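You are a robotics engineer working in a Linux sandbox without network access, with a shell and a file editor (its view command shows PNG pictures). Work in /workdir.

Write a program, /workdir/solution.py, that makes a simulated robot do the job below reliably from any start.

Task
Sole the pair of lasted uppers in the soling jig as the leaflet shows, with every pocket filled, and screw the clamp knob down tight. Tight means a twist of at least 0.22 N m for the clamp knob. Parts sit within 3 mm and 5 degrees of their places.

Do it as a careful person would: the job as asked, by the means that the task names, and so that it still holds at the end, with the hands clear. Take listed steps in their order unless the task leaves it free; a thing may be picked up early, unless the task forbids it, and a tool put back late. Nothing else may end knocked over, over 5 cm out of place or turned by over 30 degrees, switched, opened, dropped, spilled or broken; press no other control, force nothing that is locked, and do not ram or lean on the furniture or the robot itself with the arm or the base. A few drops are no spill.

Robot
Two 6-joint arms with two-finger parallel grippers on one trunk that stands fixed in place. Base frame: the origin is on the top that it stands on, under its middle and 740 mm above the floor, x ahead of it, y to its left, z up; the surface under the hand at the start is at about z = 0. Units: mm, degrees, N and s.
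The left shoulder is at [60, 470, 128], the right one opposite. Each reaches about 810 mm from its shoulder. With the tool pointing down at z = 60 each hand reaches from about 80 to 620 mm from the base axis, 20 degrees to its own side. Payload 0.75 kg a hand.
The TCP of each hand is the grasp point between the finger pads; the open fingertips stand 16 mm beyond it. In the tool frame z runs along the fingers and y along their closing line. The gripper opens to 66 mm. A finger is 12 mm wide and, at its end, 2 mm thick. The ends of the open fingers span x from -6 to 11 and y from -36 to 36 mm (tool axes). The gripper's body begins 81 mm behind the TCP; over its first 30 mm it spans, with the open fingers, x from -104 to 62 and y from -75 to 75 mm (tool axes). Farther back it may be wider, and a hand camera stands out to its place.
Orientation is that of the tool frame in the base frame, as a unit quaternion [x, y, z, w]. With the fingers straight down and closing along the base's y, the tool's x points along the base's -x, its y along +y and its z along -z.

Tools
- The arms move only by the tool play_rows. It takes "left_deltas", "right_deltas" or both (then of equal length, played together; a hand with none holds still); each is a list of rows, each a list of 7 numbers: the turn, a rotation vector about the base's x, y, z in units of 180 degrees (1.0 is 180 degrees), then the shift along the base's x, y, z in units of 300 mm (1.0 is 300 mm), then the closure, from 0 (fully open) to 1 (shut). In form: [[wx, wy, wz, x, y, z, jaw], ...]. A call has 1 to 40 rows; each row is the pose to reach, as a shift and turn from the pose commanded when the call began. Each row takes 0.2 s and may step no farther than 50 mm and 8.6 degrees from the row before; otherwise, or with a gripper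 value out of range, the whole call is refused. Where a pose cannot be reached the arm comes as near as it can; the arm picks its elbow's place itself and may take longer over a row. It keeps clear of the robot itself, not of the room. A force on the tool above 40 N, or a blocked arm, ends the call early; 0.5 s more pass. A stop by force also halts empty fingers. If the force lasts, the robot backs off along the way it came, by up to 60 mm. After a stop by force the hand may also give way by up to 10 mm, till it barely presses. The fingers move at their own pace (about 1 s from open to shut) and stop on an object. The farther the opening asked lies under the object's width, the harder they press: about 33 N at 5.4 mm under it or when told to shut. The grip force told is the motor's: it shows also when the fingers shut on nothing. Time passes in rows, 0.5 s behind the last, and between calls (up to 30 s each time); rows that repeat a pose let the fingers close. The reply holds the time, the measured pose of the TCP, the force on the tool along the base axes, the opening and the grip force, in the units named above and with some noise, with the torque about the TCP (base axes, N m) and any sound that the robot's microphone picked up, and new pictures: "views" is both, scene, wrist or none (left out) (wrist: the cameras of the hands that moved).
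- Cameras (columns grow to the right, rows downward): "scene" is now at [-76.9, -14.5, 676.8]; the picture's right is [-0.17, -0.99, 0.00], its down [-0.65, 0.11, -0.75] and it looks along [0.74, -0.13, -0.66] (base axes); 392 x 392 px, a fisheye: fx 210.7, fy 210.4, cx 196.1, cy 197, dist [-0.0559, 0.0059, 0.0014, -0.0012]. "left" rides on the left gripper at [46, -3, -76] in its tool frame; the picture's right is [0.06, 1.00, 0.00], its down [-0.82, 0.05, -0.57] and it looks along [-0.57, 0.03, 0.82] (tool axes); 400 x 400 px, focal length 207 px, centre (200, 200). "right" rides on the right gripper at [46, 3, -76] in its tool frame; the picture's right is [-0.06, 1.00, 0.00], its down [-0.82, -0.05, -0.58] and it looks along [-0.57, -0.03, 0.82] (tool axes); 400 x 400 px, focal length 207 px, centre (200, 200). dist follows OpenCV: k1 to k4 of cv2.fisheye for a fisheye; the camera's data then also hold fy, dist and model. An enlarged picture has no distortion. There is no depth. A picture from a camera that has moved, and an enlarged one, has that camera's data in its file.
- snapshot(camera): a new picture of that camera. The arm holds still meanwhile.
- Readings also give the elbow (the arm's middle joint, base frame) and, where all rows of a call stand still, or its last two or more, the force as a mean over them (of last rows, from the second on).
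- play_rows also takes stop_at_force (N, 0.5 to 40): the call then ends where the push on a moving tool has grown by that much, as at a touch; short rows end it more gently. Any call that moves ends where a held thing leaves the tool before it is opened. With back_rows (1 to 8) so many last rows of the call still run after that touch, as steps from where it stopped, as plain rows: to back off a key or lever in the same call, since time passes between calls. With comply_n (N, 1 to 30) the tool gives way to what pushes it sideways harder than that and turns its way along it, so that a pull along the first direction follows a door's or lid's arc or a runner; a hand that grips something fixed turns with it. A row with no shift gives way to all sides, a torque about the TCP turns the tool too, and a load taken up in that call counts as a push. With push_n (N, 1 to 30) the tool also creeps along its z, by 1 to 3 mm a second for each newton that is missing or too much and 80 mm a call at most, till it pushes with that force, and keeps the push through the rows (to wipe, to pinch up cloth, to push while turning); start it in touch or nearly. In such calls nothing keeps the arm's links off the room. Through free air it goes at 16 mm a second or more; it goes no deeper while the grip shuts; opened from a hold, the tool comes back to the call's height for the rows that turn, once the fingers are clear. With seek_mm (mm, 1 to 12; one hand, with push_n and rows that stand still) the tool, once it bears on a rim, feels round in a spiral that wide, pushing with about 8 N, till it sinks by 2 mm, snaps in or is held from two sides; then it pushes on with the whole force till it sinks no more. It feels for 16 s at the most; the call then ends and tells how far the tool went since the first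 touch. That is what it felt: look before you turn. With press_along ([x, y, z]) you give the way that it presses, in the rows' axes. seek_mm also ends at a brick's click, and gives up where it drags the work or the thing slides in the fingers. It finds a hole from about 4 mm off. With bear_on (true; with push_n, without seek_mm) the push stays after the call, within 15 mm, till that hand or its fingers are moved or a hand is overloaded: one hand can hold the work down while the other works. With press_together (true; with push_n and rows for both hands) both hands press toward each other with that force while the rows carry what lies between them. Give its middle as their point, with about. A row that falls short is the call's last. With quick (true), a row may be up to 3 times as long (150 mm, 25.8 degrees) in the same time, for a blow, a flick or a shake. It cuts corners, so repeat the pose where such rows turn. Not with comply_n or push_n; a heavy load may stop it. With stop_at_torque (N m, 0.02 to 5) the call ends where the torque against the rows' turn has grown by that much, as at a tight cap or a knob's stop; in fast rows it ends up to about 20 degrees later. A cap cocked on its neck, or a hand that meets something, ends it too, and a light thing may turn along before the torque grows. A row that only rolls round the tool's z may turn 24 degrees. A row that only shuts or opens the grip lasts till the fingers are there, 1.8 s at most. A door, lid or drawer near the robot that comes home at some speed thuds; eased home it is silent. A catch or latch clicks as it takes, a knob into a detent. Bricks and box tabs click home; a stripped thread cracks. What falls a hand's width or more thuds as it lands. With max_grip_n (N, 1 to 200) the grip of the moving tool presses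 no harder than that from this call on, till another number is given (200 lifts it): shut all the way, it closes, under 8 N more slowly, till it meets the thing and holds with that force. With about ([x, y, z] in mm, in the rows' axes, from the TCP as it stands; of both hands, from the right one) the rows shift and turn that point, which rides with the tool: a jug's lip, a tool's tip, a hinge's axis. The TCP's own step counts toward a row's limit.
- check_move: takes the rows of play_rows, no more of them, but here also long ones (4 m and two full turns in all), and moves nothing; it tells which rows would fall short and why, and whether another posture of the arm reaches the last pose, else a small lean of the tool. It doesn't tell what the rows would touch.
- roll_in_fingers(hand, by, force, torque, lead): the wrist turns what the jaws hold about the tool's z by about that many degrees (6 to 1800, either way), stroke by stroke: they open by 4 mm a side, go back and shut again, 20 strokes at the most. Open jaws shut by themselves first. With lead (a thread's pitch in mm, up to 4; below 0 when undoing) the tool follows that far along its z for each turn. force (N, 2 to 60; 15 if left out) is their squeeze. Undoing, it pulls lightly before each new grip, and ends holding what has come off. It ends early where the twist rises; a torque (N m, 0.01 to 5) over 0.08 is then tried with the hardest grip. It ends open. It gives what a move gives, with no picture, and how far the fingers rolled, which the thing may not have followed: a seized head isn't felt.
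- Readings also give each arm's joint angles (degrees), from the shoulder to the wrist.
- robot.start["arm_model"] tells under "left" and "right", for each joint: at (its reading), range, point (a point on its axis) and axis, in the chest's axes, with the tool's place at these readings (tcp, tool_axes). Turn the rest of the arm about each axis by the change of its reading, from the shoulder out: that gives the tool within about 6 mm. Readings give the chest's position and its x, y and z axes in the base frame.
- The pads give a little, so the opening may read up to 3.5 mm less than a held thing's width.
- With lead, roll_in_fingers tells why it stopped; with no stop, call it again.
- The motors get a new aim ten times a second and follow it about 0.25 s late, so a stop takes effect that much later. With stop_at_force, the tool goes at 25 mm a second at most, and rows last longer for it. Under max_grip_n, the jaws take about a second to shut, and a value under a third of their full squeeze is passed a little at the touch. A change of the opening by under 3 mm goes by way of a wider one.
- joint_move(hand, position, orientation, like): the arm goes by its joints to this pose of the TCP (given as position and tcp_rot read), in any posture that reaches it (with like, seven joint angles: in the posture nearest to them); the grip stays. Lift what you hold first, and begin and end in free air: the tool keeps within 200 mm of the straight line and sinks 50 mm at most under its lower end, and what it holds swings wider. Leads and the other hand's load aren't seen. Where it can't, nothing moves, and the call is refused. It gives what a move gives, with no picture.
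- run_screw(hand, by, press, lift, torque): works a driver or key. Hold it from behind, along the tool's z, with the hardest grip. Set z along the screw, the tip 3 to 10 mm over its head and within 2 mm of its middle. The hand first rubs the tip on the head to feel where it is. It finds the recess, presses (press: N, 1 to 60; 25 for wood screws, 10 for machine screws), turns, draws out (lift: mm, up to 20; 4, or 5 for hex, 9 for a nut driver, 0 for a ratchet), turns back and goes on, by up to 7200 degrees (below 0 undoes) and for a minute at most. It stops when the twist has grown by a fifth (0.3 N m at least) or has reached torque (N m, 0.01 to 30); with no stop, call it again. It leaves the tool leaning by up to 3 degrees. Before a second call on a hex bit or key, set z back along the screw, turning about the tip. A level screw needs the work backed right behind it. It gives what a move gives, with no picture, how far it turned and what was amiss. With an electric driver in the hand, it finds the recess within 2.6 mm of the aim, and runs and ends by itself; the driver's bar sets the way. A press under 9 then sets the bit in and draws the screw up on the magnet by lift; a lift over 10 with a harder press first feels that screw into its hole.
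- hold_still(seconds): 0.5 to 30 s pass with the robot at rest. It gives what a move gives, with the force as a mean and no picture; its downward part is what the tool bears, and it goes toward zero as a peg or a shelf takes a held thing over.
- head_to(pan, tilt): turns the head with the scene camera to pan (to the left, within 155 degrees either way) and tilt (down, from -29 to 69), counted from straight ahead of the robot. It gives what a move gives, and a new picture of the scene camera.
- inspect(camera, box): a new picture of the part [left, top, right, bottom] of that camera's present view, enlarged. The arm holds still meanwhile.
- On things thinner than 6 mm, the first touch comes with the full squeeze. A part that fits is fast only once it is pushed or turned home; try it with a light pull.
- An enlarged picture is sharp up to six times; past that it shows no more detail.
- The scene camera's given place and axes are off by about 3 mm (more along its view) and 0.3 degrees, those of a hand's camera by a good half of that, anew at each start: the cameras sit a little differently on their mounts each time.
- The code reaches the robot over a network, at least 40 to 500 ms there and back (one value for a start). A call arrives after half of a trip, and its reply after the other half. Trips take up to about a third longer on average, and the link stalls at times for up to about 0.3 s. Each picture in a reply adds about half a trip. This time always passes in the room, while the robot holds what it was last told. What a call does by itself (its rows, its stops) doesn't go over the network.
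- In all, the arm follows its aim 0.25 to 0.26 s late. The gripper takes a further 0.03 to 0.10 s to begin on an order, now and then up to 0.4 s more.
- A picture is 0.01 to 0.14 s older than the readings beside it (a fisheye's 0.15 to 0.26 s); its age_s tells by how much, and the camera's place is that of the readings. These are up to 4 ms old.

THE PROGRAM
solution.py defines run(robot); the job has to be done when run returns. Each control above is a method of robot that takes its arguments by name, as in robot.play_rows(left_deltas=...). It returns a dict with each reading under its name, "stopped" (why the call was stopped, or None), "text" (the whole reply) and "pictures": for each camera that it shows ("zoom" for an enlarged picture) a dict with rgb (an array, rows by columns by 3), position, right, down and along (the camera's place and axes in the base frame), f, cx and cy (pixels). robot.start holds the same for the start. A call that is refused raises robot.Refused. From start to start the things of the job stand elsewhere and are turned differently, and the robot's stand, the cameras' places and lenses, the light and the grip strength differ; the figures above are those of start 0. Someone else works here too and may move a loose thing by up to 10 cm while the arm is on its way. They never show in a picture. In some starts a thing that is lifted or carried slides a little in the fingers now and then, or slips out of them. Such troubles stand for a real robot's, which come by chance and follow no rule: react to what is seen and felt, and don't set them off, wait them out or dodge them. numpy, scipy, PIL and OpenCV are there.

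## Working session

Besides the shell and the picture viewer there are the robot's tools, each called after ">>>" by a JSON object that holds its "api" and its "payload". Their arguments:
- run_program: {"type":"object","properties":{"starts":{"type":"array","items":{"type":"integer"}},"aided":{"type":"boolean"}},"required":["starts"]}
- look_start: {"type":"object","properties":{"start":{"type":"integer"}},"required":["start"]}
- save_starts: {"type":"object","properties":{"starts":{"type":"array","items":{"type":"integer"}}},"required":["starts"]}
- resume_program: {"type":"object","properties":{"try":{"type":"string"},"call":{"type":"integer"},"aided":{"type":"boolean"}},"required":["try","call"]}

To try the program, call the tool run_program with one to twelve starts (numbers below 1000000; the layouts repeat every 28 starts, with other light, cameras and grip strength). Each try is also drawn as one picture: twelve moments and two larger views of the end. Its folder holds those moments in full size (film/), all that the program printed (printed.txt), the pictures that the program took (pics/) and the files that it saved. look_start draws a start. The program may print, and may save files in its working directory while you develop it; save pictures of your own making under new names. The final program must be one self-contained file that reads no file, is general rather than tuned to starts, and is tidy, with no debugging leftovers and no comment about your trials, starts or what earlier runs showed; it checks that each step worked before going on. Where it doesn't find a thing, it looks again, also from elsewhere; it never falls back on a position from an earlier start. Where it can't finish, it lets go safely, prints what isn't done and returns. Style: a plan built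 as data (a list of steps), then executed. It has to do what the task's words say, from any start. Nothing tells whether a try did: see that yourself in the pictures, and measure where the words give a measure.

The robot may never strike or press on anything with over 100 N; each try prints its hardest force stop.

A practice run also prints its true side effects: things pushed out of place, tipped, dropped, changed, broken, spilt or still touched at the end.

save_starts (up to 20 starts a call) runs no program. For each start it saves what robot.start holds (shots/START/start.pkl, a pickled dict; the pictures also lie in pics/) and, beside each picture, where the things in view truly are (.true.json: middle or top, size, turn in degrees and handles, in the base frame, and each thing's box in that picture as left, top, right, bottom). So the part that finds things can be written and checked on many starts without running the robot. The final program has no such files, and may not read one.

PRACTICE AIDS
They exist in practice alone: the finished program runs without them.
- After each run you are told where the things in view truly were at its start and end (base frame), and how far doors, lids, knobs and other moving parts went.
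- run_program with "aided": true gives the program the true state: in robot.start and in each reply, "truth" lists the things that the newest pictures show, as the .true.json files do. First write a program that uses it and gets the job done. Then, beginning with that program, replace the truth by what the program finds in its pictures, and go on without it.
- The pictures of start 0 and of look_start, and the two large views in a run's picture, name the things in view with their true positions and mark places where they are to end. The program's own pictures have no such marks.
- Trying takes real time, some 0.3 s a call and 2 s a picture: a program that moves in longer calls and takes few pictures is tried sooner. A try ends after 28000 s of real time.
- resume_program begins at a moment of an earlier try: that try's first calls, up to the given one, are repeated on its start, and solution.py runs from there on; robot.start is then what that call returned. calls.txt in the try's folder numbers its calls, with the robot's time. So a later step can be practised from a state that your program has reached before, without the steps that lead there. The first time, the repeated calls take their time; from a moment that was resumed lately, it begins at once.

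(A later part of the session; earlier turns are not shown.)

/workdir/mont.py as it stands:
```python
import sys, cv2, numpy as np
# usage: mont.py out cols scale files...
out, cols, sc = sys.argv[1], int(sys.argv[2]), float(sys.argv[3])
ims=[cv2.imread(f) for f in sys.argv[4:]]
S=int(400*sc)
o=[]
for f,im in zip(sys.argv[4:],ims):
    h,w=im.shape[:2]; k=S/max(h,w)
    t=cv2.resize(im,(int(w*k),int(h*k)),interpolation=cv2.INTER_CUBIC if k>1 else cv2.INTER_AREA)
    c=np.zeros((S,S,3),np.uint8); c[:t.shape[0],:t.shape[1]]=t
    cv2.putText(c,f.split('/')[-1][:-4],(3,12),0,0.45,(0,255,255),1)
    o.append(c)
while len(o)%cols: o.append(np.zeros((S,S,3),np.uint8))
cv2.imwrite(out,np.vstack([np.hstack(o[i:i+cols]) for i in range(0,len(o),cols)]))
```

>>> {"api": "run_program", "payload": {"starts": [101,102,103,112,113,114,115,116,117,118,119,120]}}

```text
start 101: the program ran to its end; ended at 1429 s after 555 calls; force stops 0; side effects: none; picture: runs/054_start101/film.png
truly, at the start (base frame, mm): left outsole middle [387.0, 224.0, 5.0], turned 0.0 degrees; left midsole middle [322.0, 319.0, 11.0], turned -177.0 degrees; lasted left upper middle [578.0, 414.0, 41.0], turned 81.0 degrees; cushion pad middle [219.0, 218.0, 5.0], turned -57.0 degrees; cushion pad middle [358.0, 405.0, 5.0], turned -102.0 degrees; heel light middle [345.0, 450.0, 5.0], turned 117.0 degrees; arch shank middle [259.0, 423.0, 5.0], turned 121.0 degrees; press cap middle [95.0, 299.0, 9.0], turned -17.0 degrees; right outsole middle [304.0, -432.0, 5.0], turned 150.0 degrees; right midsole middle [336.0, -223.0, 11.0], turned 9.0 degrees; lasted right upper middle [580.0, -304.0, 41.0], turned -18.0 degrees; cushion pad middle [215.0, -242.0, 5.0], turned -23.0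 degrees; cushion pad middle [224.0, 29.0, 5.0], turned -65.0 degrees; heel light middle [188.0, -103.0, 5.0], turned 145.0 degrees; arch shank middle [98.0, -319.0, 5.0], turned -113.0 degrees; press cap middle [102.0, -175.0, 9.0], turned -178.0 degrees
truly, at the end (base frame, mm): left outsole middle [363.0, 91.0, 16.0], turned 1.0 degrees; left midsole middle [363.0, 91.0, 27.0], turned 1.0 degrees; lasted left upper middle [363.0, 91.0, 73.0], turned 1.0 degrees; cushion pad middle [309.0, 92.0, 27.0], turned 2.0 degrees; heel light middle [334.0, 92.0, 27.0], turned -179.0 degrees; arch shank middle [367.0, 92.0, 27.0], turned 1.0 degrees; press cap middle [320.0, 91.0, 116.0], turned -179.0 degrees; right midsole middle [362.0, -30.0, 27.0], turned 0.0 degrees; lasted right upper middle [362.0, -29.0, 73.0], turned 0.0 degrees; press cap middle [320.0, -30.0, 115.0], turned -179.0 degrees; press bar middle [319.0, 30.0, 131.0], turned -90.0 degrees; clamp knob middle [319.0, 30.0, 146.0], turned -56.0 degrees; left cavity frame middle [388.0, -789.0, 14.0], turned -90.0 degrees

start 102: the program ran to its end; ended at 1431 s after 589 calls; force stops 0; side effects: none; picture: runs/054_start102/film.png
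truly, at the start (base frame, mm): left outsole middle [448.0, 156.0, 5.0], turned -6.0 degrees; left midsole middle [437.0, 323.0, 11.0], turned -29.0 degrees; lasted left upper middle [634.0, 426.0, 41.0], turned 37.0 degrees; cushion pad middle [250.0, -103.0, 5.0], turned 89.0 degrees; cushion pad middle [253.0, 267.0, 5.0], turned -116.0 degrees; arch shank middle [281.0, 226.0, 5.0], turned 0.0 degrees; press cap middle [184.0, 180.0, 9.0], turned 154.0 degrees; right outsole middle [436.0, -219.0, 5.0], turned 2.0 degrees; right midsole middle [164.0, -276.0, 11.0], turned -74.0 degrees; lasted right upper middle [415.0, -370.0, 41.0], turned 168.0 degrees; cushion pad middle [286.0, -435.0, 5.0], turned 90.0 degrees; cushion pad middle [320.0, -295.0, 5.0], turned 28.0 degrees; heel light middle [559.0, -274.0, 5.0], turned 116.0 degrees; arch shank middle [499.0, -287.0, 5.0], turned 152.0 degrees; press cap middle [213.0, 7.0, 9.0], turned 9.0 degrees; press bar middle [528.0, -499.0, 6.0], turned 13.0 degrees
truly, at the end (base frame, mm): left midsole middle [412.0, 40.0, 27.0], turned -1.0 degrees; lasted left upper middle [412.0, 40.0, 73.0], turned -1.0 degrees; press cap middle [368.0, 42.0, 116.0], turned -1.0 degrees; right outsole middle [412.0, -80.0, 16.0], turned 0.0 degrees; right midsole middle [412.0, -80.0, 27.0], turned 0.0 degrees; lasted right upper middle [412.0, -79.0, 73.0], turned 0.0 degrees; press cap middle [370.0, -80.0, 115.0], turned 0.0 degrees; press bar middle [369.0, -21.0, 131.0], turned -90.0 degrees; clamp knob middle [368.0, -20.0, 146.0], turned 26.0 degrees
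right midsole: the move ended early: the arm fell short
left outer pad: the cushion pad is not where it should be

start 103: the program ran to its end; ended at 628 s after 298 calls; force stops 0; side effects: none; picture: runs/054_start103/film.png
truly, at the start (base frame, mm): left outsole middle [451.0, 165.0, 5.0], turned -7.0 degrees; left midsole middle [617.0, 295.0, 11.0], turned 20.0 degrees; lasted left upper middle [442.0, 443.0, 41.0], turned 98.0 degrees; cushion pad middle [303.0, 169.0, 5.0], turned -71.0 degrees; cushion pad middle [172.0, 68.0, 5.0], turned 0.0 degrees; heel light middle [236.0, -1.0, 5.0], turned 30.0 degrees; arch shank middle [340.0, 467.0, 5.0], turned -133.0 degrees; press cap middle [93.0, 179.0, 9.0], turned 110.0 degrees; right outsole middle [436.0, -215.0, 5.0], turned 0.0 degrees; right midsole middle [660.0, -447.0, 11.0], turned 74.0 degrees; lasted right upper middle [447.0, -321.0, 41.0], turned 8.0 degrees; cushion pad middle [435.0, -154.0, 5.0], turned 133.0 degrees; cushion pad middle [207.0, -259.0, 5.0], turned 52.0 degrees; arch shank middle [367.0, -157.0, 5.0], turned -17.0 degrees; press cap middle [258.0, -322.0, 9.0], turned -101.0 degrees; press bar middle [508.0, -523.0, 6.0], turned -131.0 degrees
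truly, at the end (base frame, mm): left midsole middle [412.0, 41.0, 27.0], turned 0.0 degrees; lasted left upper middle [442.0, 443.0, 41.0], turned 98.0 degrees; cushion pad middle [303.0, 169.0, 5.0], turned -71.0 degrees; press cap middle [93.0, 179.0, 9.0], turned 110.0 degrees; right midsole middle [412.0, -80.0, 27.0], turned 0.0 degrees; lasted right upper middle [447.0, -321.0, 41.0], turned 8.0 degrees; cushion pad middle [207.0, -259.0, 5.0], turned 52.0 degrees; cushion pad middle [478.0, -426.0, 5.0], turned -54.0 degrees; heel light middle [239.0, -529.0, 5.0], turned 60.0 degrees; press cap middle [258.0, -322.0, 9.0], turned -101.0 degrees; press bar middle [508.0, -523.0, 6.0], turned -131.0 degrees; clamp knob middle [231.0, 156.0, 9.0], turned -29.0 degrees
left heel light: the move ended early: stopped in row 12 (left hand): the held thing left the tool; the commanded pose is now the measured one
left heel light: the heel light is not where it should be
left heel light: the heel light is not where it should be
left heel light: the heel light is not where it should be
left heel light: the heel light is not where it should be
left heel light: the heel light is not where it should be
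left heel light: the heel light is not where it should be
left heel light: the heel light is not where it should be
Not done: left heel light, right heel light, left heel pad, left outer pad, left inner pad, right heel pad, right outer pad, right inner pad, left upper, right upper, left cap, right cap, press bar, clamp knob, tightening, checking the clamp

start 112: the program ran to its end; ended at 1698 s after 646 calls; force stops 0; side effects: none; picture: runs/054_start112/film.png
truly, at the start (base frame, mm): left outsole middle [169.0, 303.0, 5.0], turned -84.0 degrees; left midsole middle [506.0, 463.0, 11.0], turned 35.0 degrees; lasted left upper middle [311.0, 294.0, 41.0], turned 77.0 degrees; cushion pad middle [321.0, 474.0, 5.0], turned -79.0 degrees; heel light middle [445.0, 204.0, 5.0], turned 13.0 degrees; arch shank middle [293.0, 429.0, 5.0], turned 92.0 degrees; press cap middle [174.0, 69.0, 9.0], turned -106.0 degrees; right outsole middle [348.0, -154.0, 5.0], turned 8.0 degrees; right midsole middle [380.0, -260.0, 11.0], turned 15.0 degrees; lasted right upper middle [318.0, -397.0, 41.0], turned -4.0 degrees; cushion pad middle [249.0, -297.0, 5.0], turned 46.0 degrees; heel light middle [233.0, -208.0, 5.0], turned 122.0 degrees; arch shank middle [271.0, -474.0, 5.0], turned -98.0 degrees; press cap middle [125.0, -168.0, 9.0], turned 60.0 degrees; press bar middle [575.0, -226.0, 6.0], turned -160.0 degrees; clamp knob middle [225.0, -149.0, 9.0], turned 78.0 degrees
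truly, at the end (base frame, mm): left outsole middle [363.0, 90.0, 16.0], turned 0.0 degrees; left midsole middle [363.0, 90.0, 27.0], turned 1.0 degrees; lasted left upper middle [364.0, 90.0, 73.0], turned 1.0 degrees; press cap middle [321.0, 90.0, 116.0], turned -179.0 degrees; right midsole middle [363.0, -31.0, 27.0], turned 0.0 degrees; lasted right upper middle [363.0, -30.0, 73.0], turned 0.0 degrees; press cap middle [321.0, -32.0, 115.0], turned -180.0 degrees; press bar middle [319.0, 30.0, 131.0], turned -90.0 degrees; clamp knob middle [318.0, 30.0, 146.0], turned 118.0 degrees; left cavity frame middle [388.0, -789.0, 14.0], turned -90.0 degrees
left upper: the lasted left upper is not down in its place
left upper: the lasted left upper is not down in its place

start 113: the program ran to its end; ended at 1651 s after 621 calls; force stops 0; side effects: none; picture: runs/054_start113/film.png
truly, at the start (base frame, mm): left outsole middle [437.0, 174.0, 5.0], turned 0.0 degrees; left midsole middle [450.0, 266.0, 11.0], turned 6.0 degrees; lasted left upper middle [526.0, 411.0, 41.0], turned -76.0 degrees; cushion pad middle [509.0, 118.0, 5.0], turned 97.0 degrees; heel light middle [198.0, 309.0, 5.0], turned -7.0 degrees; arch shank middle [327.0, 321.0, 5.0], turned 180.0 degrees; press cap middle [162.0, 135.0, 9.0], turned 4.0 degrees; right outsole middle [375.0, -211.0, 5.0], turned -16.0 degrees; right midsole middle [455.0, -340.0, 11.0], turned -9.0 degrees; lasted right upper middle [383.0, -440.0, 41.0], turned 10.0 degrees; cushion pad middle [298.0, -349.0, 5.0], turned -120.0 degrees; cushion pad middle [327.0, -309.0, 5.0], turned -79.0 degrees; arch shank middle [696.0, -294.0, 5.0], turned -70.0 degrees; press cap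 middle [296.0, 255.0, 9.0], turned -125.0 degrees; press bar middle [560.0, -498.0, 6.0], turned -175.0 degrees; clamp knob middle [250.0, 22.0, 9.0], turned -79.0 degrees
truly, at the end (base frame, mm): left outsole middle [412.0, 40.0, 16.0], turned 0.0 degrees; left midsole middle [412.0, 40.0, 27.0], turned 0.0 degrees; lasted left upper middle [412.0, 40.0, 73.0], turned 0.0 degrees; cushion pad middle [359.0, 41.0, 27.0], turned -1.0 degrees; press cap middle [370.0, -82.0, 115.0], turned -178.0 degrees; right midsole middle [413.0, -81.0, 27.0], turned 1.0 degrees; lasted right upper middle [413.0, -80.0, 73.0], turned 1.0 degrees; press cap middle [369.0, 41.0, 116.0], turned 180.0 degrees; press bar middle [369.0, -20.0, 131.0], turned -90.0 degrees; clamp knob middle [369.0, -20.0, 146.0], turned 156.0 degrees
right outsole: the move ended early: stopped in row 6 (right hand): the held thing left the tool; the commanded pose is now the measured one
right arch shank: the arch shank is not where it should be
right arch shank: no grip fitted the arch shank where it lay

start 114: the program ran to its end; ended at 1260 s after 555 calls; force stops 0; side effects: none; picture: runs/054_start114/film.png
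truly, at the start (base frame, mm): left outsole middle [357.0, 174.0, 5.0], turned -10.0 degrees; left midsole middle [524.0, 284.0, 11.0], turned -8.0 degrees; lasted left upper middle [535.0, 418.0, 41.0], turned 123.0 degrees; cushion pad middle [183.0, 222.0, 5.0], turned -51.0 degrees; cushion pad middle [392.0, 409.0, 5.0], turned 59.0 degrees; heel light middle [196.0, 339.0, 5.0], turned -18.0 degrees; arch shank middle [317.0, 310.0, 5.0], turned 154.0 degrees; press cap middle [133.0, 100.0, 9.0], turned 84.0 degrees; right outsole middle [437.0, -202.0, 5.0], turned 7.0 degrees; right midsole middle [620.0, -347.0, 11.0], turned -136.0 degrees; lasted right upper middle [448.0, -308.0, 41.0], turned -173.0 degrees; cushion pad middle [280.0, 24.0, 5.0], turned 161.0 degrees; cushion pad middle [246.0, -315.0, 5.0], turned -111.0 degrees; arch shank middle [311.0, -249.0, 5.0], turned -56.0 degrees; press cap middle [213.0, 115.0, 9.0], turned 135.0 degrees; press bar middle [436.0, -511.0, 6.0], turned -11.0 degrees
truly, at the end (base frame, mm): left outsole middle [413.0, 40.0, 16.0], turned 0.0 degrees; left midsole middle [413.0, 40.0, 27.0], turned 0.0 degrees; lasted left upper middle [413.0, 39.0, 73.0], turned 1.0 degrees; cushion pad middle [359.0, 40.0, 27.0], turned 70.0 degrees; cushion pad middle [454.0, 49.0, 27.0], turned 143.0 degrees; arch shank middle [418.0, 40.0, 27.0], turned 0.0 degrees; press cap middle [371.0, -81.0, 115.0], turned 1.0 degrees; right outsole middle [413.0, -81.0, 16.0], turned 0.0 degrees; right midsole middle [413.0, -81.0, 27.0], turned 0.0 degrees; lasted right upper middle [414.0, -80.0, 73.0], turned 0.0 degrees; press cap middle [369.0, 40.0, 116.0], turned 1.0 degrees; press bar middle [369.0, -21.0, 131.0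], turned -90.0 degrees; clamp knob middle [368.0, -20.0, 146.0], turned -143.0 degrees

start 115: the program ran to its end; ended at 1640 s after 617 calls; force stops 0; side effects: none; picture: runs/054_start115/film.png
truly, at the start (base frame, mm): left outsole middle [418.0, 160.0, 5.0], turned 174.0 degrees; left midsole middle [552.0, 296.0, 11.0], turned 150.0 degrees; lasted left upper middle [437.0, 443.0, 41.0], turned -11.0 degrees; cushion pad middle [185.0, 79.0, 5.0], turned 48.0 degrees; cushion pad middle [259.0, 430.0, 5.0], turned -128.0 degrees; heel light middle [275.0, 129.0, 5.0], turned 158.0 degrees; arch shank middle [252.0, 13.0, 5.0], turned -132.0 degrees; press cap middle [329.0, 248.0, 9.0], turned -133.0 degrees; right outsole middle [361.0, -235.0, 5.0], turned 22.0 degrees; right midsole middle [505.0, -372.0, 11.0], turned 2.0 degrees; lasted right upper middle [89.0, -291.0, 41.0], turned 177.0 degrees; cushion pad middle [491.0, -218.0, 5.0], turned -96.0 degrees; heel light middle [284.0, -455.0, 5.0], turned 89.0 degrees; press cap middle [371.0, -411.0, 9.0], turned -28.0 degrees; press bar middle [662.0, -330.0, 6.0], turned -89.0 degrees; clamp knob middle [205.0, 192.0, 9.0], turned -98.0 degrees
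truly, at the end (base frame, mm): left outsole middle [412.0, 40.0, 16.0], turned 0.0 degrees; left midsole middle [412.0, 40.0, 27.0], turned 0.0 degrees; lasted left upper middle [412.0, 40.0, 73.0], turned 0.0 degrees; cushion pad middle [452.0, 27.0, 27.0], turned -77.0 degrees; press cap middle [368.0, 40.0, 116.0], turned -179.0 degrees; right midsole middle [413.0, -80.0, 27.0], turned 0.0 degrees; lasted right upper middle [412.0, -80.0, 73.0], turned 0.0 degrees; press cap middle [369.0, -81.0, 115.0], turned -179.0 degrees; press bar middle [369.0, -20.0, 131.0], turned -89.0 degrees; clamp knob middle [369.0, -20.0, 146.0], turned 21.0 degrees
left inner pad: the cushion pad has swung in the fingers

start 116: the program ran to its end; ended at 1422 s after 556 calls; force stops 0; side effects: none; picture: runs/054_start116/film.png
truly, at the start (base frame, mm): left outsole middle [305.0, 215.0, 5.0], turned 3.0 degrees; left midsole middle [518.0, 320.0, 11.0], turned 7.0 degrees; lasted left upper middle [441.0, 485.0, 41.0], turned 55.0 degrees; cushion pad middle [271.0, 333.0, 5.0], turned 1.0 degrees; cushion pad middle [206.0, 151.0, 5.0], turned 17.0 degrees; heel light middle [206.0, 419.0, 5.0], turned -94.0 degrees; arch shank middle [260.0, 398.0, 5.0], turned 26.0 degrees; press cap middle [192.0, -54.0, 9.0], turned 90.0 degrees; right outsole middle [345.0, -178.0, 5.0], turned 0.0 degrees; right midsole middle [361.0, -289.0, 11.0], turned 5.0 degrees; lasted right upper middle [315.0, -445.0, 41.0], turned -66.0 degrees; cushion pad middle [194.0, 1.0, 5.0], turned -75.0 degrees; cushion pad middle [348.0, -115.0, 5.0], turned 154.0 degrees; press cap middle [215.0, -140.0, 9.0], turned -149.0 degrees; press bar middle [609.0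, -279.0, 6.0], turned 89.0 degrees; clamp knob middle [130.0, 339.0, 9.0], turned -82.0 degrees
truly, at the end (base frame, mm): left outsole middle [363.0, 90.0, 16.0], turned 0.0 degrees; left midsole middle [362.0, 90.0, 27.0], turned 0.0 degrees; lasted left upper middle [362.0, 89.0, 73.0], turned 0.0 degrees; cushion pad middle [309.0, 91.0, 26.0], turned -166.0 degrees; arch shank middle [367.0, 90.0, 26.0], turned 0.0 degrees; press cap middle [319.0, 91.0, 115.0], turned 180.0 degrees; right midsole middle [363.0, -31.0, 27.0], turned 0.0 degrees; lasted right upper middle [363.0, -32.0, 73.0], turned 0.0 degrees; press cap middle [319.0, -33.0, 116.0], turned 0.0 degrees; press bar middle [318.0, 31.0, 131.0], turned 90.0 degrees; clamp knob middle [318.0, 30.0, 145.0], turned -34.0 degrees; left cavity frame middle [388.0, -789.0, 14.0], turned -90.0 degrees
left midsole: the left midsole is not where it should be

start 117: the program ran to its end; ended at 1333 s after 557 calls; force stops 0; side effects: none; picture: runs/054_start117/film.png
truly, at the start (base frame, mm): left outsole middle [432.0, 189.0, 5.0], turned 2.0 degrees; left midsole middle [448.0, 334.0, 11.0], turned -3.0 degrees; lasted left upper middle [502.0, 467.0, 41.0], turned 148.0 degrees; cushion pad middle [273.0, -79.0, 5.0], turned 105.0 degrees; cushion pad middle [296.0, 247.0, 5.0], turned 27.0 degrees; cushion pad middle [321.0, 157.0, 5.0], turned -59.0 degrees; heel light middle [266.0, 137.0, 5.0], turned 117.0 degrees; arch shank middle [352.0, 399.0, 5.0], turned 174.0 degrees; press cap middle [267.0, 345.0, 9.0], turned 155.0 degrees; right outsole middle [412.0, -210.0, 5.0], turned -178.0 degrees; right midsole middle [574.0, -318.0, 11.0], turned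 17.0 degrees; lasted right upper middle [423.0, -505.0, 41.0], turned -45.0 degrees; cushion pad middle [251.0, -137.0, 5.0], turned 81.0 degrees; cushion pad middle [224.0, -242.0, 5.0], turned -35.0 degrees; cushion pad middle [392.0, -345.0, 5.0], turned 133.0 degrees; press cap middle [155.0, -60.0, 9.0], turned -33.0 degrees
truly, at the end (base frame, mm): left midsole middle [413.0, 40.0, 27.0], turned 0.0 degrees; lasted left upper middle [413.0, 40.0, 73.0], turned 0.0 degrees; cushion pad middle [359.0, 40.0, 27.0], turned 157.0 degrees; cushion pad middle [452.0, 49.0, 27.0], turned 165.0 degrees; heel light middle [385.0, 41.0, 27.0], turned 0.0 degrees; arch shank middle [417.0, 41.0, 27.0], turned -180.0 degrees; press cap middle [370.0, 40.0, 116.0], turned 1.0 degrees; right outsole middle [412.0, -80.0, 16.0], turned 0.0 degrees; right midsole middle [413.0, -80.0, 27.0], turned 0.0 degrees; lasted right upper middle [412.0, -79.0, 73.0], turned 0.0 degrees; press cap middle [369.0, -80.0, 115.0], turned -179.0 degrees; press bar middle [369.0, -20.0, 131.0], turned -89.0 degrees; clamp knob middle [369.0, -20.0, 146.0], turned -23.0 degrees
left arch shank: the arch shank is not where it should be

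start 118: the program ran to its end; ended at 1365 s after 567 calls; force stops 0; side effects: none; picture: runs/054_start118/film.png
truly, at the start (base frame, mm): left outsole middle [442.0, 165.0, 5.0], turned 6.0 degrees; left midsole middle [569.0, 321.0, 11.0], turned -75.0 degrees; lasted left upper middle [279.0, 453.0, 41.0], turned 140.0 degrees; cushion pad middle [477.0, 242.0, 5.0], turned 165.0 degrees; cushion pad middle [250.0, -2.0, 5.0], turned -168.0 degrees; cushion pad middle [405.0, 242.0, 5.0], turned 37.0 degrees; heel light middle [364.0, 275.0, 5.0], turned -159.0 degrees; arch shank middle [423.0, 484.0, 5.0], turned -24.0 degrees; press cap middle [231.0, 272.0, 9.0], turned 103.0 degrees; right outsole middle [431.0, -220.0, 5.0], turned -6.0 degrees; right midsole middle [444.0, -309.0, 11.0], turned -1.0 degrees; lasted right upper middle [482.0, -509.0, 41.0], turned 35.0 degrees; cushion pad middle [348.0, -400.0, 5.0], turned 130.0 degrees; heel light middle [230.0, -456.0, 5.0], turned -170.0 degrees; arch shank middle [169.0, -336.0, 5.0], turned -163.0 degrees; press cap middle [296.0, -303.0, 9.0], turned -65.0 degrees
truly, at the end (base frame, mm): left outsole middle [412.0, 40.0, 16.0], turned 0.0 degrees; left midsole middle [412.0, 40.0, 27.0], turned 0.0 degrees; lasted left upper middle [411.0, 40.0, 73.0], turned 0.0 degrees; cushion pad middle [357.0, 41.0, 26.0], turned -93.0 degrees; cushion pad middle [452.0, 49.0, 26.0], turned -137.0 degrees; heel light middle [383.0, 41.0, 26.0], turned 0.0 degrees; press cap middle [367.0, 41.0, 115.0], turned 1.0 degrees; right outsole middle [413.0, -80.0, 16.0], turned 0.0 degrees; right midsole middle [413.0, -80.0, 27.0], turned 0.0 degrees; lasted right upper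 middle [413.0, -80.0, 73.0], turned 0.0 degrees; press cap middle [369.0, -81.0, 116.0], turned 1.0 degrees; press bar middle [368.0, -20.0, 131.0], turned 91.0 degrees; clamp knob middle [368.0, -20.0, 146.0], turned 106.0 degrees
left heel light: the heel light is not where it should be

start 119: the program ran to its end; ended at 1372 s after 555 calls; force stops 0; side effects: none; picture: runs/054_start119/film.png
truly, at the start (base frame, mm): left outsole middle [328.0, 239.0, 5.0], turned 172.0 degrees; left midsole middle [397.0, 326.0, 11.0], turned 0.0 degrees; lasted left upper middle [497.0, 429.0, 41.0], turned 18.0 degrees; cushion pad middle [210.0, 105.0, 5.0], turned 90.0 degrees; cushion pad middle [285.0, 346.0, 5.0], turned 100.0 degrees; cushion pad middle [203.0, -27.0, 5.0], turned -102.0 degrees; heel light middle [335.0, 522.0, 5.0], turned 79.0 degrees; arch shank middle [131.0, 188.0, 5.0], turned -92.0 degrees; press cap middle [148.0, 302.0, 9.0], turned -154.0 degrees; right outsole middle [367.0, -194.0, 5.0], turned -2.0 degrees; right midsole middle [390.0, -280.0, 11.0], turned -2.0 degrees; lasted right upper middle [204.0, -416.0, 41.0], turned 159.0 degrees; cushion pad middle [258.0, -258.0, 5.0], turned 48.0 degrees; cushion pad middle [325.0, -120.0, 5.0], turned -119.0 degrees; heel light middle [365.0, -385.0, 5.0], turned -163.0 degrees; arch shank middle [499.0, -388.0, 5.0], turned 114.0 degrees
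truly, at the end (base frame, mm): left outsole middle [363.0, 91.0, 16.0], turned 0.0 degrees; left midsole middle [362.0, 90.0, 27.0], turned 0.0 degrees; lasted left upper middle [362.0, 91.0, 73.0], turned 0.0 degrees; cushion pad middle [308.0, 91.0, 26.0], turned -135.0 degrees; heel light middle [334.0, 91.0, 26.0], turned -180.0 degrees; press cap middle [319.0, 92.0, 115.0], turned -180.0 degrees; right outsole middle [362.0, -30.0, 16.0], turned 0.0 degrees; right midsole middle [362.0, -30.0, 27.0], turned 0.0 degrees; lasted right upper middle [363.0, -29.0, 73.0], turned 0.0 degrees; press cap middle [320.0, -30.0, 116.0], turned 2.0 degrees; press bar middle [318.0, 31.0, 131.0], turned 91.0 degrees; clamp knob middle [318.0, 30.0, 146.0], turned 129.0 degrees; left cavity frame middle [388.0, -789.0, 14.0], turned -90.0 degrees

start 120: the program ran to its end; ended at 2025 s after 813 calls; force stops 0; side effects: none; picture: runs/054_start120/film.png
truly, at the start (base frame, mm): left outsole middle [427.0, 170.0, 5.0], turned 1.0 degrees; left midsole middle [550.0, 259.0, 11.0], turned -2.0 degrees; lasted left upper middle [478.0, 364.0, 41.0], turned -11.0 degrees; cushion pad middle [218.0, 266.0, 5.0], turned 71.0 degrees; heel light middle [398.0, 445.0, 5.0], turned -96.0 degrees; arch shank middle [134.0, 279.0, 5.0], turned -172.0 degrees; press cap middle [156.0, 83.0, 9.0], turned -51.0 degrees; right outsole middle [432.0, -242.0, 5.0], turned -5.0 degrees; right midsole middle [511.0, -452.0, 11.0], turned -90.0 degrees; lasted right upper middle [274.0, -463.0, 41.0], turned -66.0 degrees; cushion pad middle [207.0, -261.0, 5.0], turned 78.0 degrees; cushion pad middle [283.0, -194.0, 5.0], turned 123.0 degrees; heel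 light middle [378.0, -442.0, 5.0], turned -148.0 degrees; arch shank middle [263.0, -85.0, 5.0], turned -27.0 degrees; press cap middle [262.0, 115.0, 9.0], turned 176.0 degrees; press bar middle [617.0, -332.0, 6.0], turned -72.0 degrees
truly, at the end (base frame, mm): left midsole middle [412.0, 40.0, 27.0], turned 0.0 degrees; lasted left upper middle [412.0, 39.0, 73.0], turned 0.0 degrees; cushion pad middle [452.0, 26.0, 27.0], turned -158.0 degrees; press cap middle [370.0, -81.0, 115.0], turned -179.0 degrees; right outsole middle [413.0, -81.0, 16.0], turned 0.0 degrees; right midsole middle [413.0, -81.0, 27.0], turned 0.0 degrees; lasted right upper middle [413.0, -80.0, 73.0], turned 0.0 degrees; press cap middle [368.0, 41.0, 116.0], turned 179.0 degrees; press bar middle [369.0, -21.0, 131.0], turned -90.0 degrees; clamp knob middle [368.0, -20.0, 146.0], turned -146.0 degrees
left inner pad: the cushion pad does not go into its place
left inner pad: the cushion pad does not go into its place
left inner pad: the cushion pad has swung in the fingers
left inner pad: the cushion pad does not go into its place
left inner pad: the cushion pad has swung in the fingers
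```

```bash
cd /workdir; ls runs/054_start103/pics | grep png | tr '\n' ' ' | tail -c 2600; echo; sed -n 150,215p runs/054_start103/calls.txt | tr '\n' ';'; sed -n 150,308p src/e_scene.py
```

```text
000_left.png 000_right.png 000_scene.png 003_scene.png 004_zoom.png 005_zoom.png 006_zoom.png 007_zoom.png 008_zoom.png 009_zoom.png 012_left.png 014_left.png 017_left.png 020_left.png 023_left.png 028_right.png 030_right.png 034_right.png 036_right.png 039_right.png 043_left.png 046_left.png 053_left.png 055_left.png 058_left.png 061_left.png 065_right.png 067_right.png 073_right.png 075_right.png 078_right.png 081_right.png 085_left.png 087_left.png 093_left.png 096_left.png 098_left.png 102_left.png 106_right.png 108_right.png 115_right.png 117_right.png 119_right.png 123_right.png 126_left.png 129_left.png 135_left.png 138_left.png 140_left.png 150_right.png 152_right.png 159_right.png 161_right.png 164_right.png 173_left.png 175_left.png 186_scene.png 187_zoom.png 188_zoom.png 189_zoom.png 190_zoom.png 191_zoom.png 192_zoom.png 194_right.png 198_left.png 200_left.png 202_left.png 203_left.png 206_scene.png 207_zoom.png 208_zoom.png 209_zoom.png 210_zoom.png 211_zoom.png 212_zoom.png 214_right.png 218_left.png 221_right.png 224_left.png 228_right.png 231_left.png 234_right.png 237_left.png 240_left.png 242_left.png 244_left.png 245_left.png 248_scene.png 249_zoom.png 250_zoom.png 251_zoom.png 252_zoom.png 253_zoom.png 254_zoom.png 256_right.png 259_left.png 262_left.png 263_left.png 266_scene.png 267_zoom.png 268_zoom.png 269_zoom.png 270_zoom.png 271_zoom.png 272_zoom.png 274_right.png 277_left.png 280_left.png 281_left.png 284_scene.png 285_zoom.png 286_zoom.png 287_zoom.png 288_zoom.png 289_zoom.png 290_zoom.png 292_right.png 295_left.png 298_left.png 299_left.png 302_scene.png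 303_zoom.png 304_zoom.png 305_zoom.png 306_zoom.png 307_zoom.png 308_zoom.png 310_right.png 313_left.png 315_left.png 316_left.png 320_scene.png 321_zoom.png 322_zoom.png 323_zoom.png 324_zoom.png 325_zoom.png 326_zoom.png 328_right.png 331_left.png 333_left.png 334_left.png 
150 310.9 s play_rows;151 313.9 s play_rows;152 315.0 s play_rows;153 316.7 s play_rows;154 317.6 s joint_move;155 322.5 s play_rows;156 323.6 s head_to;157 323.8 s inspect;158 324.0 s inspect;159 324.1 s inspect;160 324.3 s inspect;161 324.5 s inspect;162 324.7 s inspect;163 335.6 s play_rows;164 335.8 s snapshot;165 340.5 s play_rows;166 345.8 s play_rows;167 345.9 s snapshot;168 352.8 s play_rows;169 352.9 s snapshot;170 356.6 s play_rows;171 356.8 s snapshot;172 357.1 s snapshot;173 359.3 s play_rows;174 362.8 s play_rows;175 364.0 s head_to;176 364.2 s inspect;177 364.3 s inspect;178 364.5 s inspect;179 364.7 s inspect;180 364.9 s inspect;181 365.1 s inspect;182 377.1 s play_rows;183 377.3 s snapshot;184 382.2 s play_rows;185 386.1 s play_rows;186 386.2 s snapshot;187 391.1 s play_rows;188 395.6 s play_rows;189 395.7 s snapshot;190 401.4 s play_rows;191 406.3 s play_rows;192 406.4 s snapshot;193 412.2 s play_rows;194 414.1 s play_rows;195 414.2 s snapshot;196 416.9 s play_rows;197 418.8 s play_rows;198 418.9 s snapshot;199 421.6 s play_rows;200 424.7 s play_rows;201 424.8 s snapshot;202 428.3 s play_rows;203 431.2 s play_rows;204 431.3 s snapshot;205 435.5 s play_rows;206 435.7 s snapshot;207 440.9 s play_rows;208 441.0 s snapshot;209 445.2 s play_rows;210 445.4 s snapshot;211 447.0 s snapshot;212 449.2 s play_rows;213 453.4 s play_rows;214 454.5 s head_to;215 454.7 s inspect;

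def fisheye_pixels(picture, points):
    lens = np.array([[picture['f'], 0, picture['cx']], [0, picture['fy'], picture['cy']], [0, 0, 1.0]])
    seen = carry(inv(View(picture).given), points)[None]
    return cv2.fisheye.projectPoints(seen, np.zeros(3), np.zeros(3), lens, np.array(picture['dist'], float))[0][0]


def in_sight(view, camera, thing):
    seen = carry(inv(camera) @ thing.pose(), thing.kind.shapes[0].points)
    pixels = view.pixels(seen)
    return np.any((seen[:, 2] > 20) & np.all((pixels > -30) & (pixels < view.size + 30), 1))


class Scene:
    """The jig, the leaflet and the parts, as the cameras find them."""

    WALL = 330.0

    def __init__(self, robot, belief, kinds):
        self.robot, self.belief = robot, belief
        self.jig, self.leaflet = Thing(belief, 'jig', JIG), Thing(belief, 'leaflet', LEAFLET)
        self.parts = [Thing(belief, f'{kind.name} {number}', kind) for number, kind in enumerate(kinds)]
        self.tilts = cycle((60, 57, 63))
        belief.reset('head', [3, 3, 4, 0.3, 0.3, 0.3])

    def things(self):
        return [thing for thing in [self.jig, self.leaflet] + self.parts if thing.known]

    def loose(self, kind=None):
        return [part for part in self.parts if not part.done and kind in (None, part.kind)]

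    def missing(self):
        return [part for part in self.loose() if not part.known]

    def ground(self, without=None):
        blocks = [(circle(52), 20), (circle(36), 255), (rectangle(400, 1700, self.jig.pose()[0, 3] + self.WALL + 200), 255)]
        for y in (-470, 470):
            blocks += [(circle(106, 16, 60, y)[1::2], 6), (circle(70, 16, 60, y), 170)]
        for thing in self.things():
            if thing is not without:
                T = thing.pose()
                blocks += [(carry(T, at_height(outline, 0))[:, :2], T[2, 3] + height + 0.3) for outline, height in thing.kind.blocks]
        return Ground(blocks)

    # from the head

    def tiles(self):
        """Enlarged pictures of the whole table."""
        picture = self.robot.head_to(pan=0, tilt=next(self.tilts))['pictures']['scene']
        views = []
        for x in (170, 520):
            for y in (-370, 0, 370):
                corners = fisheye_pixels(picture, at_height(rectangle(370, 390, x, y), 0))
                middle, half = (corners.min(0) + corners.max(0)) / 2, np.ptp(corners, axis=0).max() / 2
                box = [int(v) for v in (*(middle - half), *(middle + half))]
                views.append(View(self.robot.inspect(camera='scene', box=box)['pictures']['zoom']))
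        return views

    @staticmethod
    def head_camera(view, values):
        return view.given @ twist(values['head'])

    def match(self, kind, views, camera_of, start, spread, search=0, reaches=(6, 3, 2)):
        """Lay a kind on the edges near a flat pose: the pose found, and the fit."""
        backs = [inv(camera_of(view, self.belief)) for view in views]

        def layout_of(x):
            T = start @ flat(x[0], x[1], 0, x[2])
            return [(view, shape, back @ T, True) for view, back in zip(views, backs) for shape in kind.shapes]

        x, information = np.zeros(3), prior(spread)
        if search:
            x, _ = coarse_fit(layout_of, x, information + prior(1e3, 1e3, 0.1), search)
        fit = Fit(layout_of, x, information, reaches)
        return start @ flat(fit.x[0], fit.x[1], 0, fit.x[2]), fit

    def settle_in(self, thing, T, views, camera_of, groups):
        """Enter a thing that was found at T into the belief."""
        thing.put(T, lying(20, 10))
        self.belief.accept(self.belief.fit(groups + [thing.name], lambda values: [
            (view, shape, inv(camera_of(view, values)) @ thing.pose(values), True)
            for view in views for shape in thing.kind.shapes], (2,)))
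        thing.loosen(lying(0.6, 0.2 if thing is self.jig else 1.5))

    def find_fixtures(self, views):
        def best(thing, views, starts, spread, search):
            found = [self.match(thing.kind, views, self.head_camera, start, spread, search, (10, 5, 3, 2)) for start in starts]
            T, fit = max(found, key=lambda pair: np.dot(pair[1].scores, pair[1].counts))
            if fit.merit < 0.45:
                raise Trouble(f'the {thing.name} was not found')
            self.settle_in(thing, T, views, self.head_camera, [])

        best(self.jig, views[4:5], [flat(370, 0, 0, yaw) for yaw in range(-12, 13, 4)], [80, 80, 8], 120)
        behind = [self.jig.pose() @ shift(x, y) for x in (130, 142, 160) for y in range(-120, 121, 15)]
        best(self.leaflet, views[3:], behind, [30, 60, 4], 0)

    def screens(self):
        """Points round each of the things whose colours could be taken for a part's."""
        tall = [self.leaflet] + [part for part in self.loose() if part.known and part.kind.height > 50]
        arcs = [carry(self.jig.pose(), prism(outline, PLATE_TOP, top)) for outline, top in JIG.blocks[2:]]
        return arcs + [carry(thing.pose(), np.vstack([shape.points for shape in thing.kind.shapes])) for thing in tall]

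    def find_parts(self, views, camera_of, groups):
        """Look for the missing parts, the tall ones first."""
        cameras = [camera_of(view, self.belief) for view in views]
        for tall in (True, False):
            batch = [part for part in self.missing() if (part.kind.height > 50) == tall]
            overhead, ground, sightings = Overhead(views, cameras, self.screens()), self.ground(), []
            for kind in dict.fromkeys(part.kind for part in batch):
                for place in overhead.places(kind, sum(part.kind.colour == kind.colour for part in self.parts) + 2):
                    sightings.append((*self.sighting(kind, place, ground, views, cameras, camera_of), kind))
            for score, T, view, kind in sorted(sightings, key=lambda sighting: -sighting[0]):
                wanted = [part for part in batch if part.kind is kind and not part.known]
                eye, top = cameras[0][:3, 3], kind.middle + [0, 0, kind.patch[1]]
                rivals = [carry(part.pose(), part.kind.middle + [0, 0, part.kind.patch[1]]) for part in self.parts
                          if part.known and (not part.done or part.kind.colour == kind.colour)]
                if score > 0.5 and wanted and all(norm(np.cross(unit(carry(T, top) - eye), rival - eye)) > 9 for rival in rivals):
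                    self.settle_in(wanted[0], T, [view], camera_of, groups)

    def sighting(self, kind, place, ground, views, cameras, camera_of):
        """How well a kind fits round a patch of its colour, its pose there, and the view that shows it."""
        x, y, yaw = place
        centred = [np.abs(view.pixels(carry(inv(camera), [[x, y, kind.patch[1]]]))[0] - view.size / 2).max()
                   for view, camera in zip(views, cameras)]
        view, eye = views[np.argmin(centred)], cameras[0][:3, 3]
        extra = range(0, 360, 24) if kind.height > 50 else {1: HALF_TURN, 2: (0, 45, 90, 135)}.get(len(kind.turns), (0,))
        found = [self.match(kind, [view], camera_of, ground.landing(kind, eye, x, y, yaw + e), [8, 8, 12], 10) for e in extra]
        T, _ = max(found, key=lambda pair: pair[1].merit)
        found += [self.match(kind, [view], camera_of, T @ offset, [8, 8, 12])
                  for offset in (shift(), shift(x=-4), shift(x=4), shift(y=-3), shift(y=3))]
        T, fit = max(found, key=lambda pair: pair[1].merit)
        return fit.merit, T, view

    # from a hand

    def look(self, arm, view, focus, search=0, guesses=({},), reaches=(8, 4, 2), near=130):
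        """Fit the things in focus and their neighbours to a picture of the hand's camera; the fit has a score for each."""
        camera = arm.camera()
        others = [thing for thing in self.things() if thing not in focus and in_sight(view, camera, thing)]
        centre = arm.pose()[:2, 3]
        tracked = focus + [thing for thing in others if thing is self.jig or
                           thing is not self.leaflet and norm(thing.pose()[:2, 3] - centre) < near]
        covers = [thing for thing in others if thing not in tracked]
        fingers = [(FINGERS[side], shift(y=side * arm.gap / 2)) for side in (-1, 1)]

        def layout_from(values):
            back, hand = inv(arm.camera(values)), inv(arm.mount(values))
            return ([(view, shape, T, thing in tracked) for thing in tracked + covers
                     for T in [back @ thing.pose(values)] for shape in thing.shapes()]
                    + [(view, shape, hand @ T, False) for shape, T in fingers])

        names = list(dict.fromkeys(member.name for thing in tracked for member in thing.lineage()))
        fit = self.belief.fit(arm.groups + names, layout_from, reaches, search, guesses)
        owners = np.array([number for number, thing in enumerate(tracked) for _ in thing.shapes()])
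        counts, hits = (np.bincount(owners, weights) for weights in (fit.counts, np.multiply(fit.counts, fit.scores)))
        fit.count = dict(zip(tracked, counts))  #dev
        fit.score = dict(zip(tracked, hits / np.maximum(counts, 1)))
        return fit
```

View /workdir/runs/054_start103/film.png

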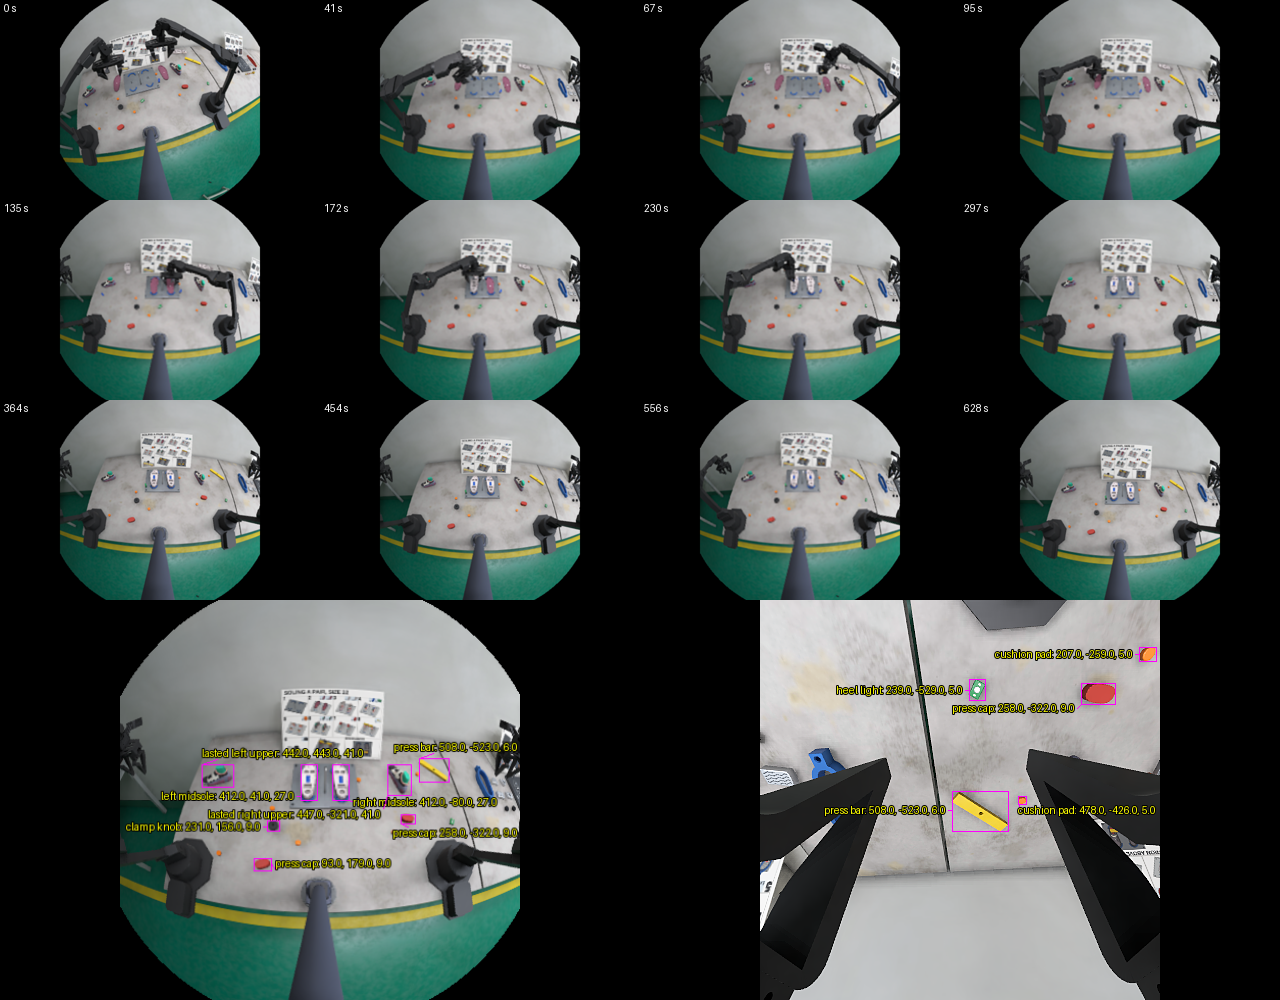

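```bash
cd /workdir && P=runs/054_start103/pics; python mont.py m103.png 4 1.0 $P/175_left.png $P/198_left.png $P/200_left.png $P/202_left.png $P/242_left.png $P/244_left.png $P/262_left.png $P/280_left.png $P/298_left.png $P/315_left.png $P/333_left.png $P/188_zoom.png
```

```text
(no output)
```

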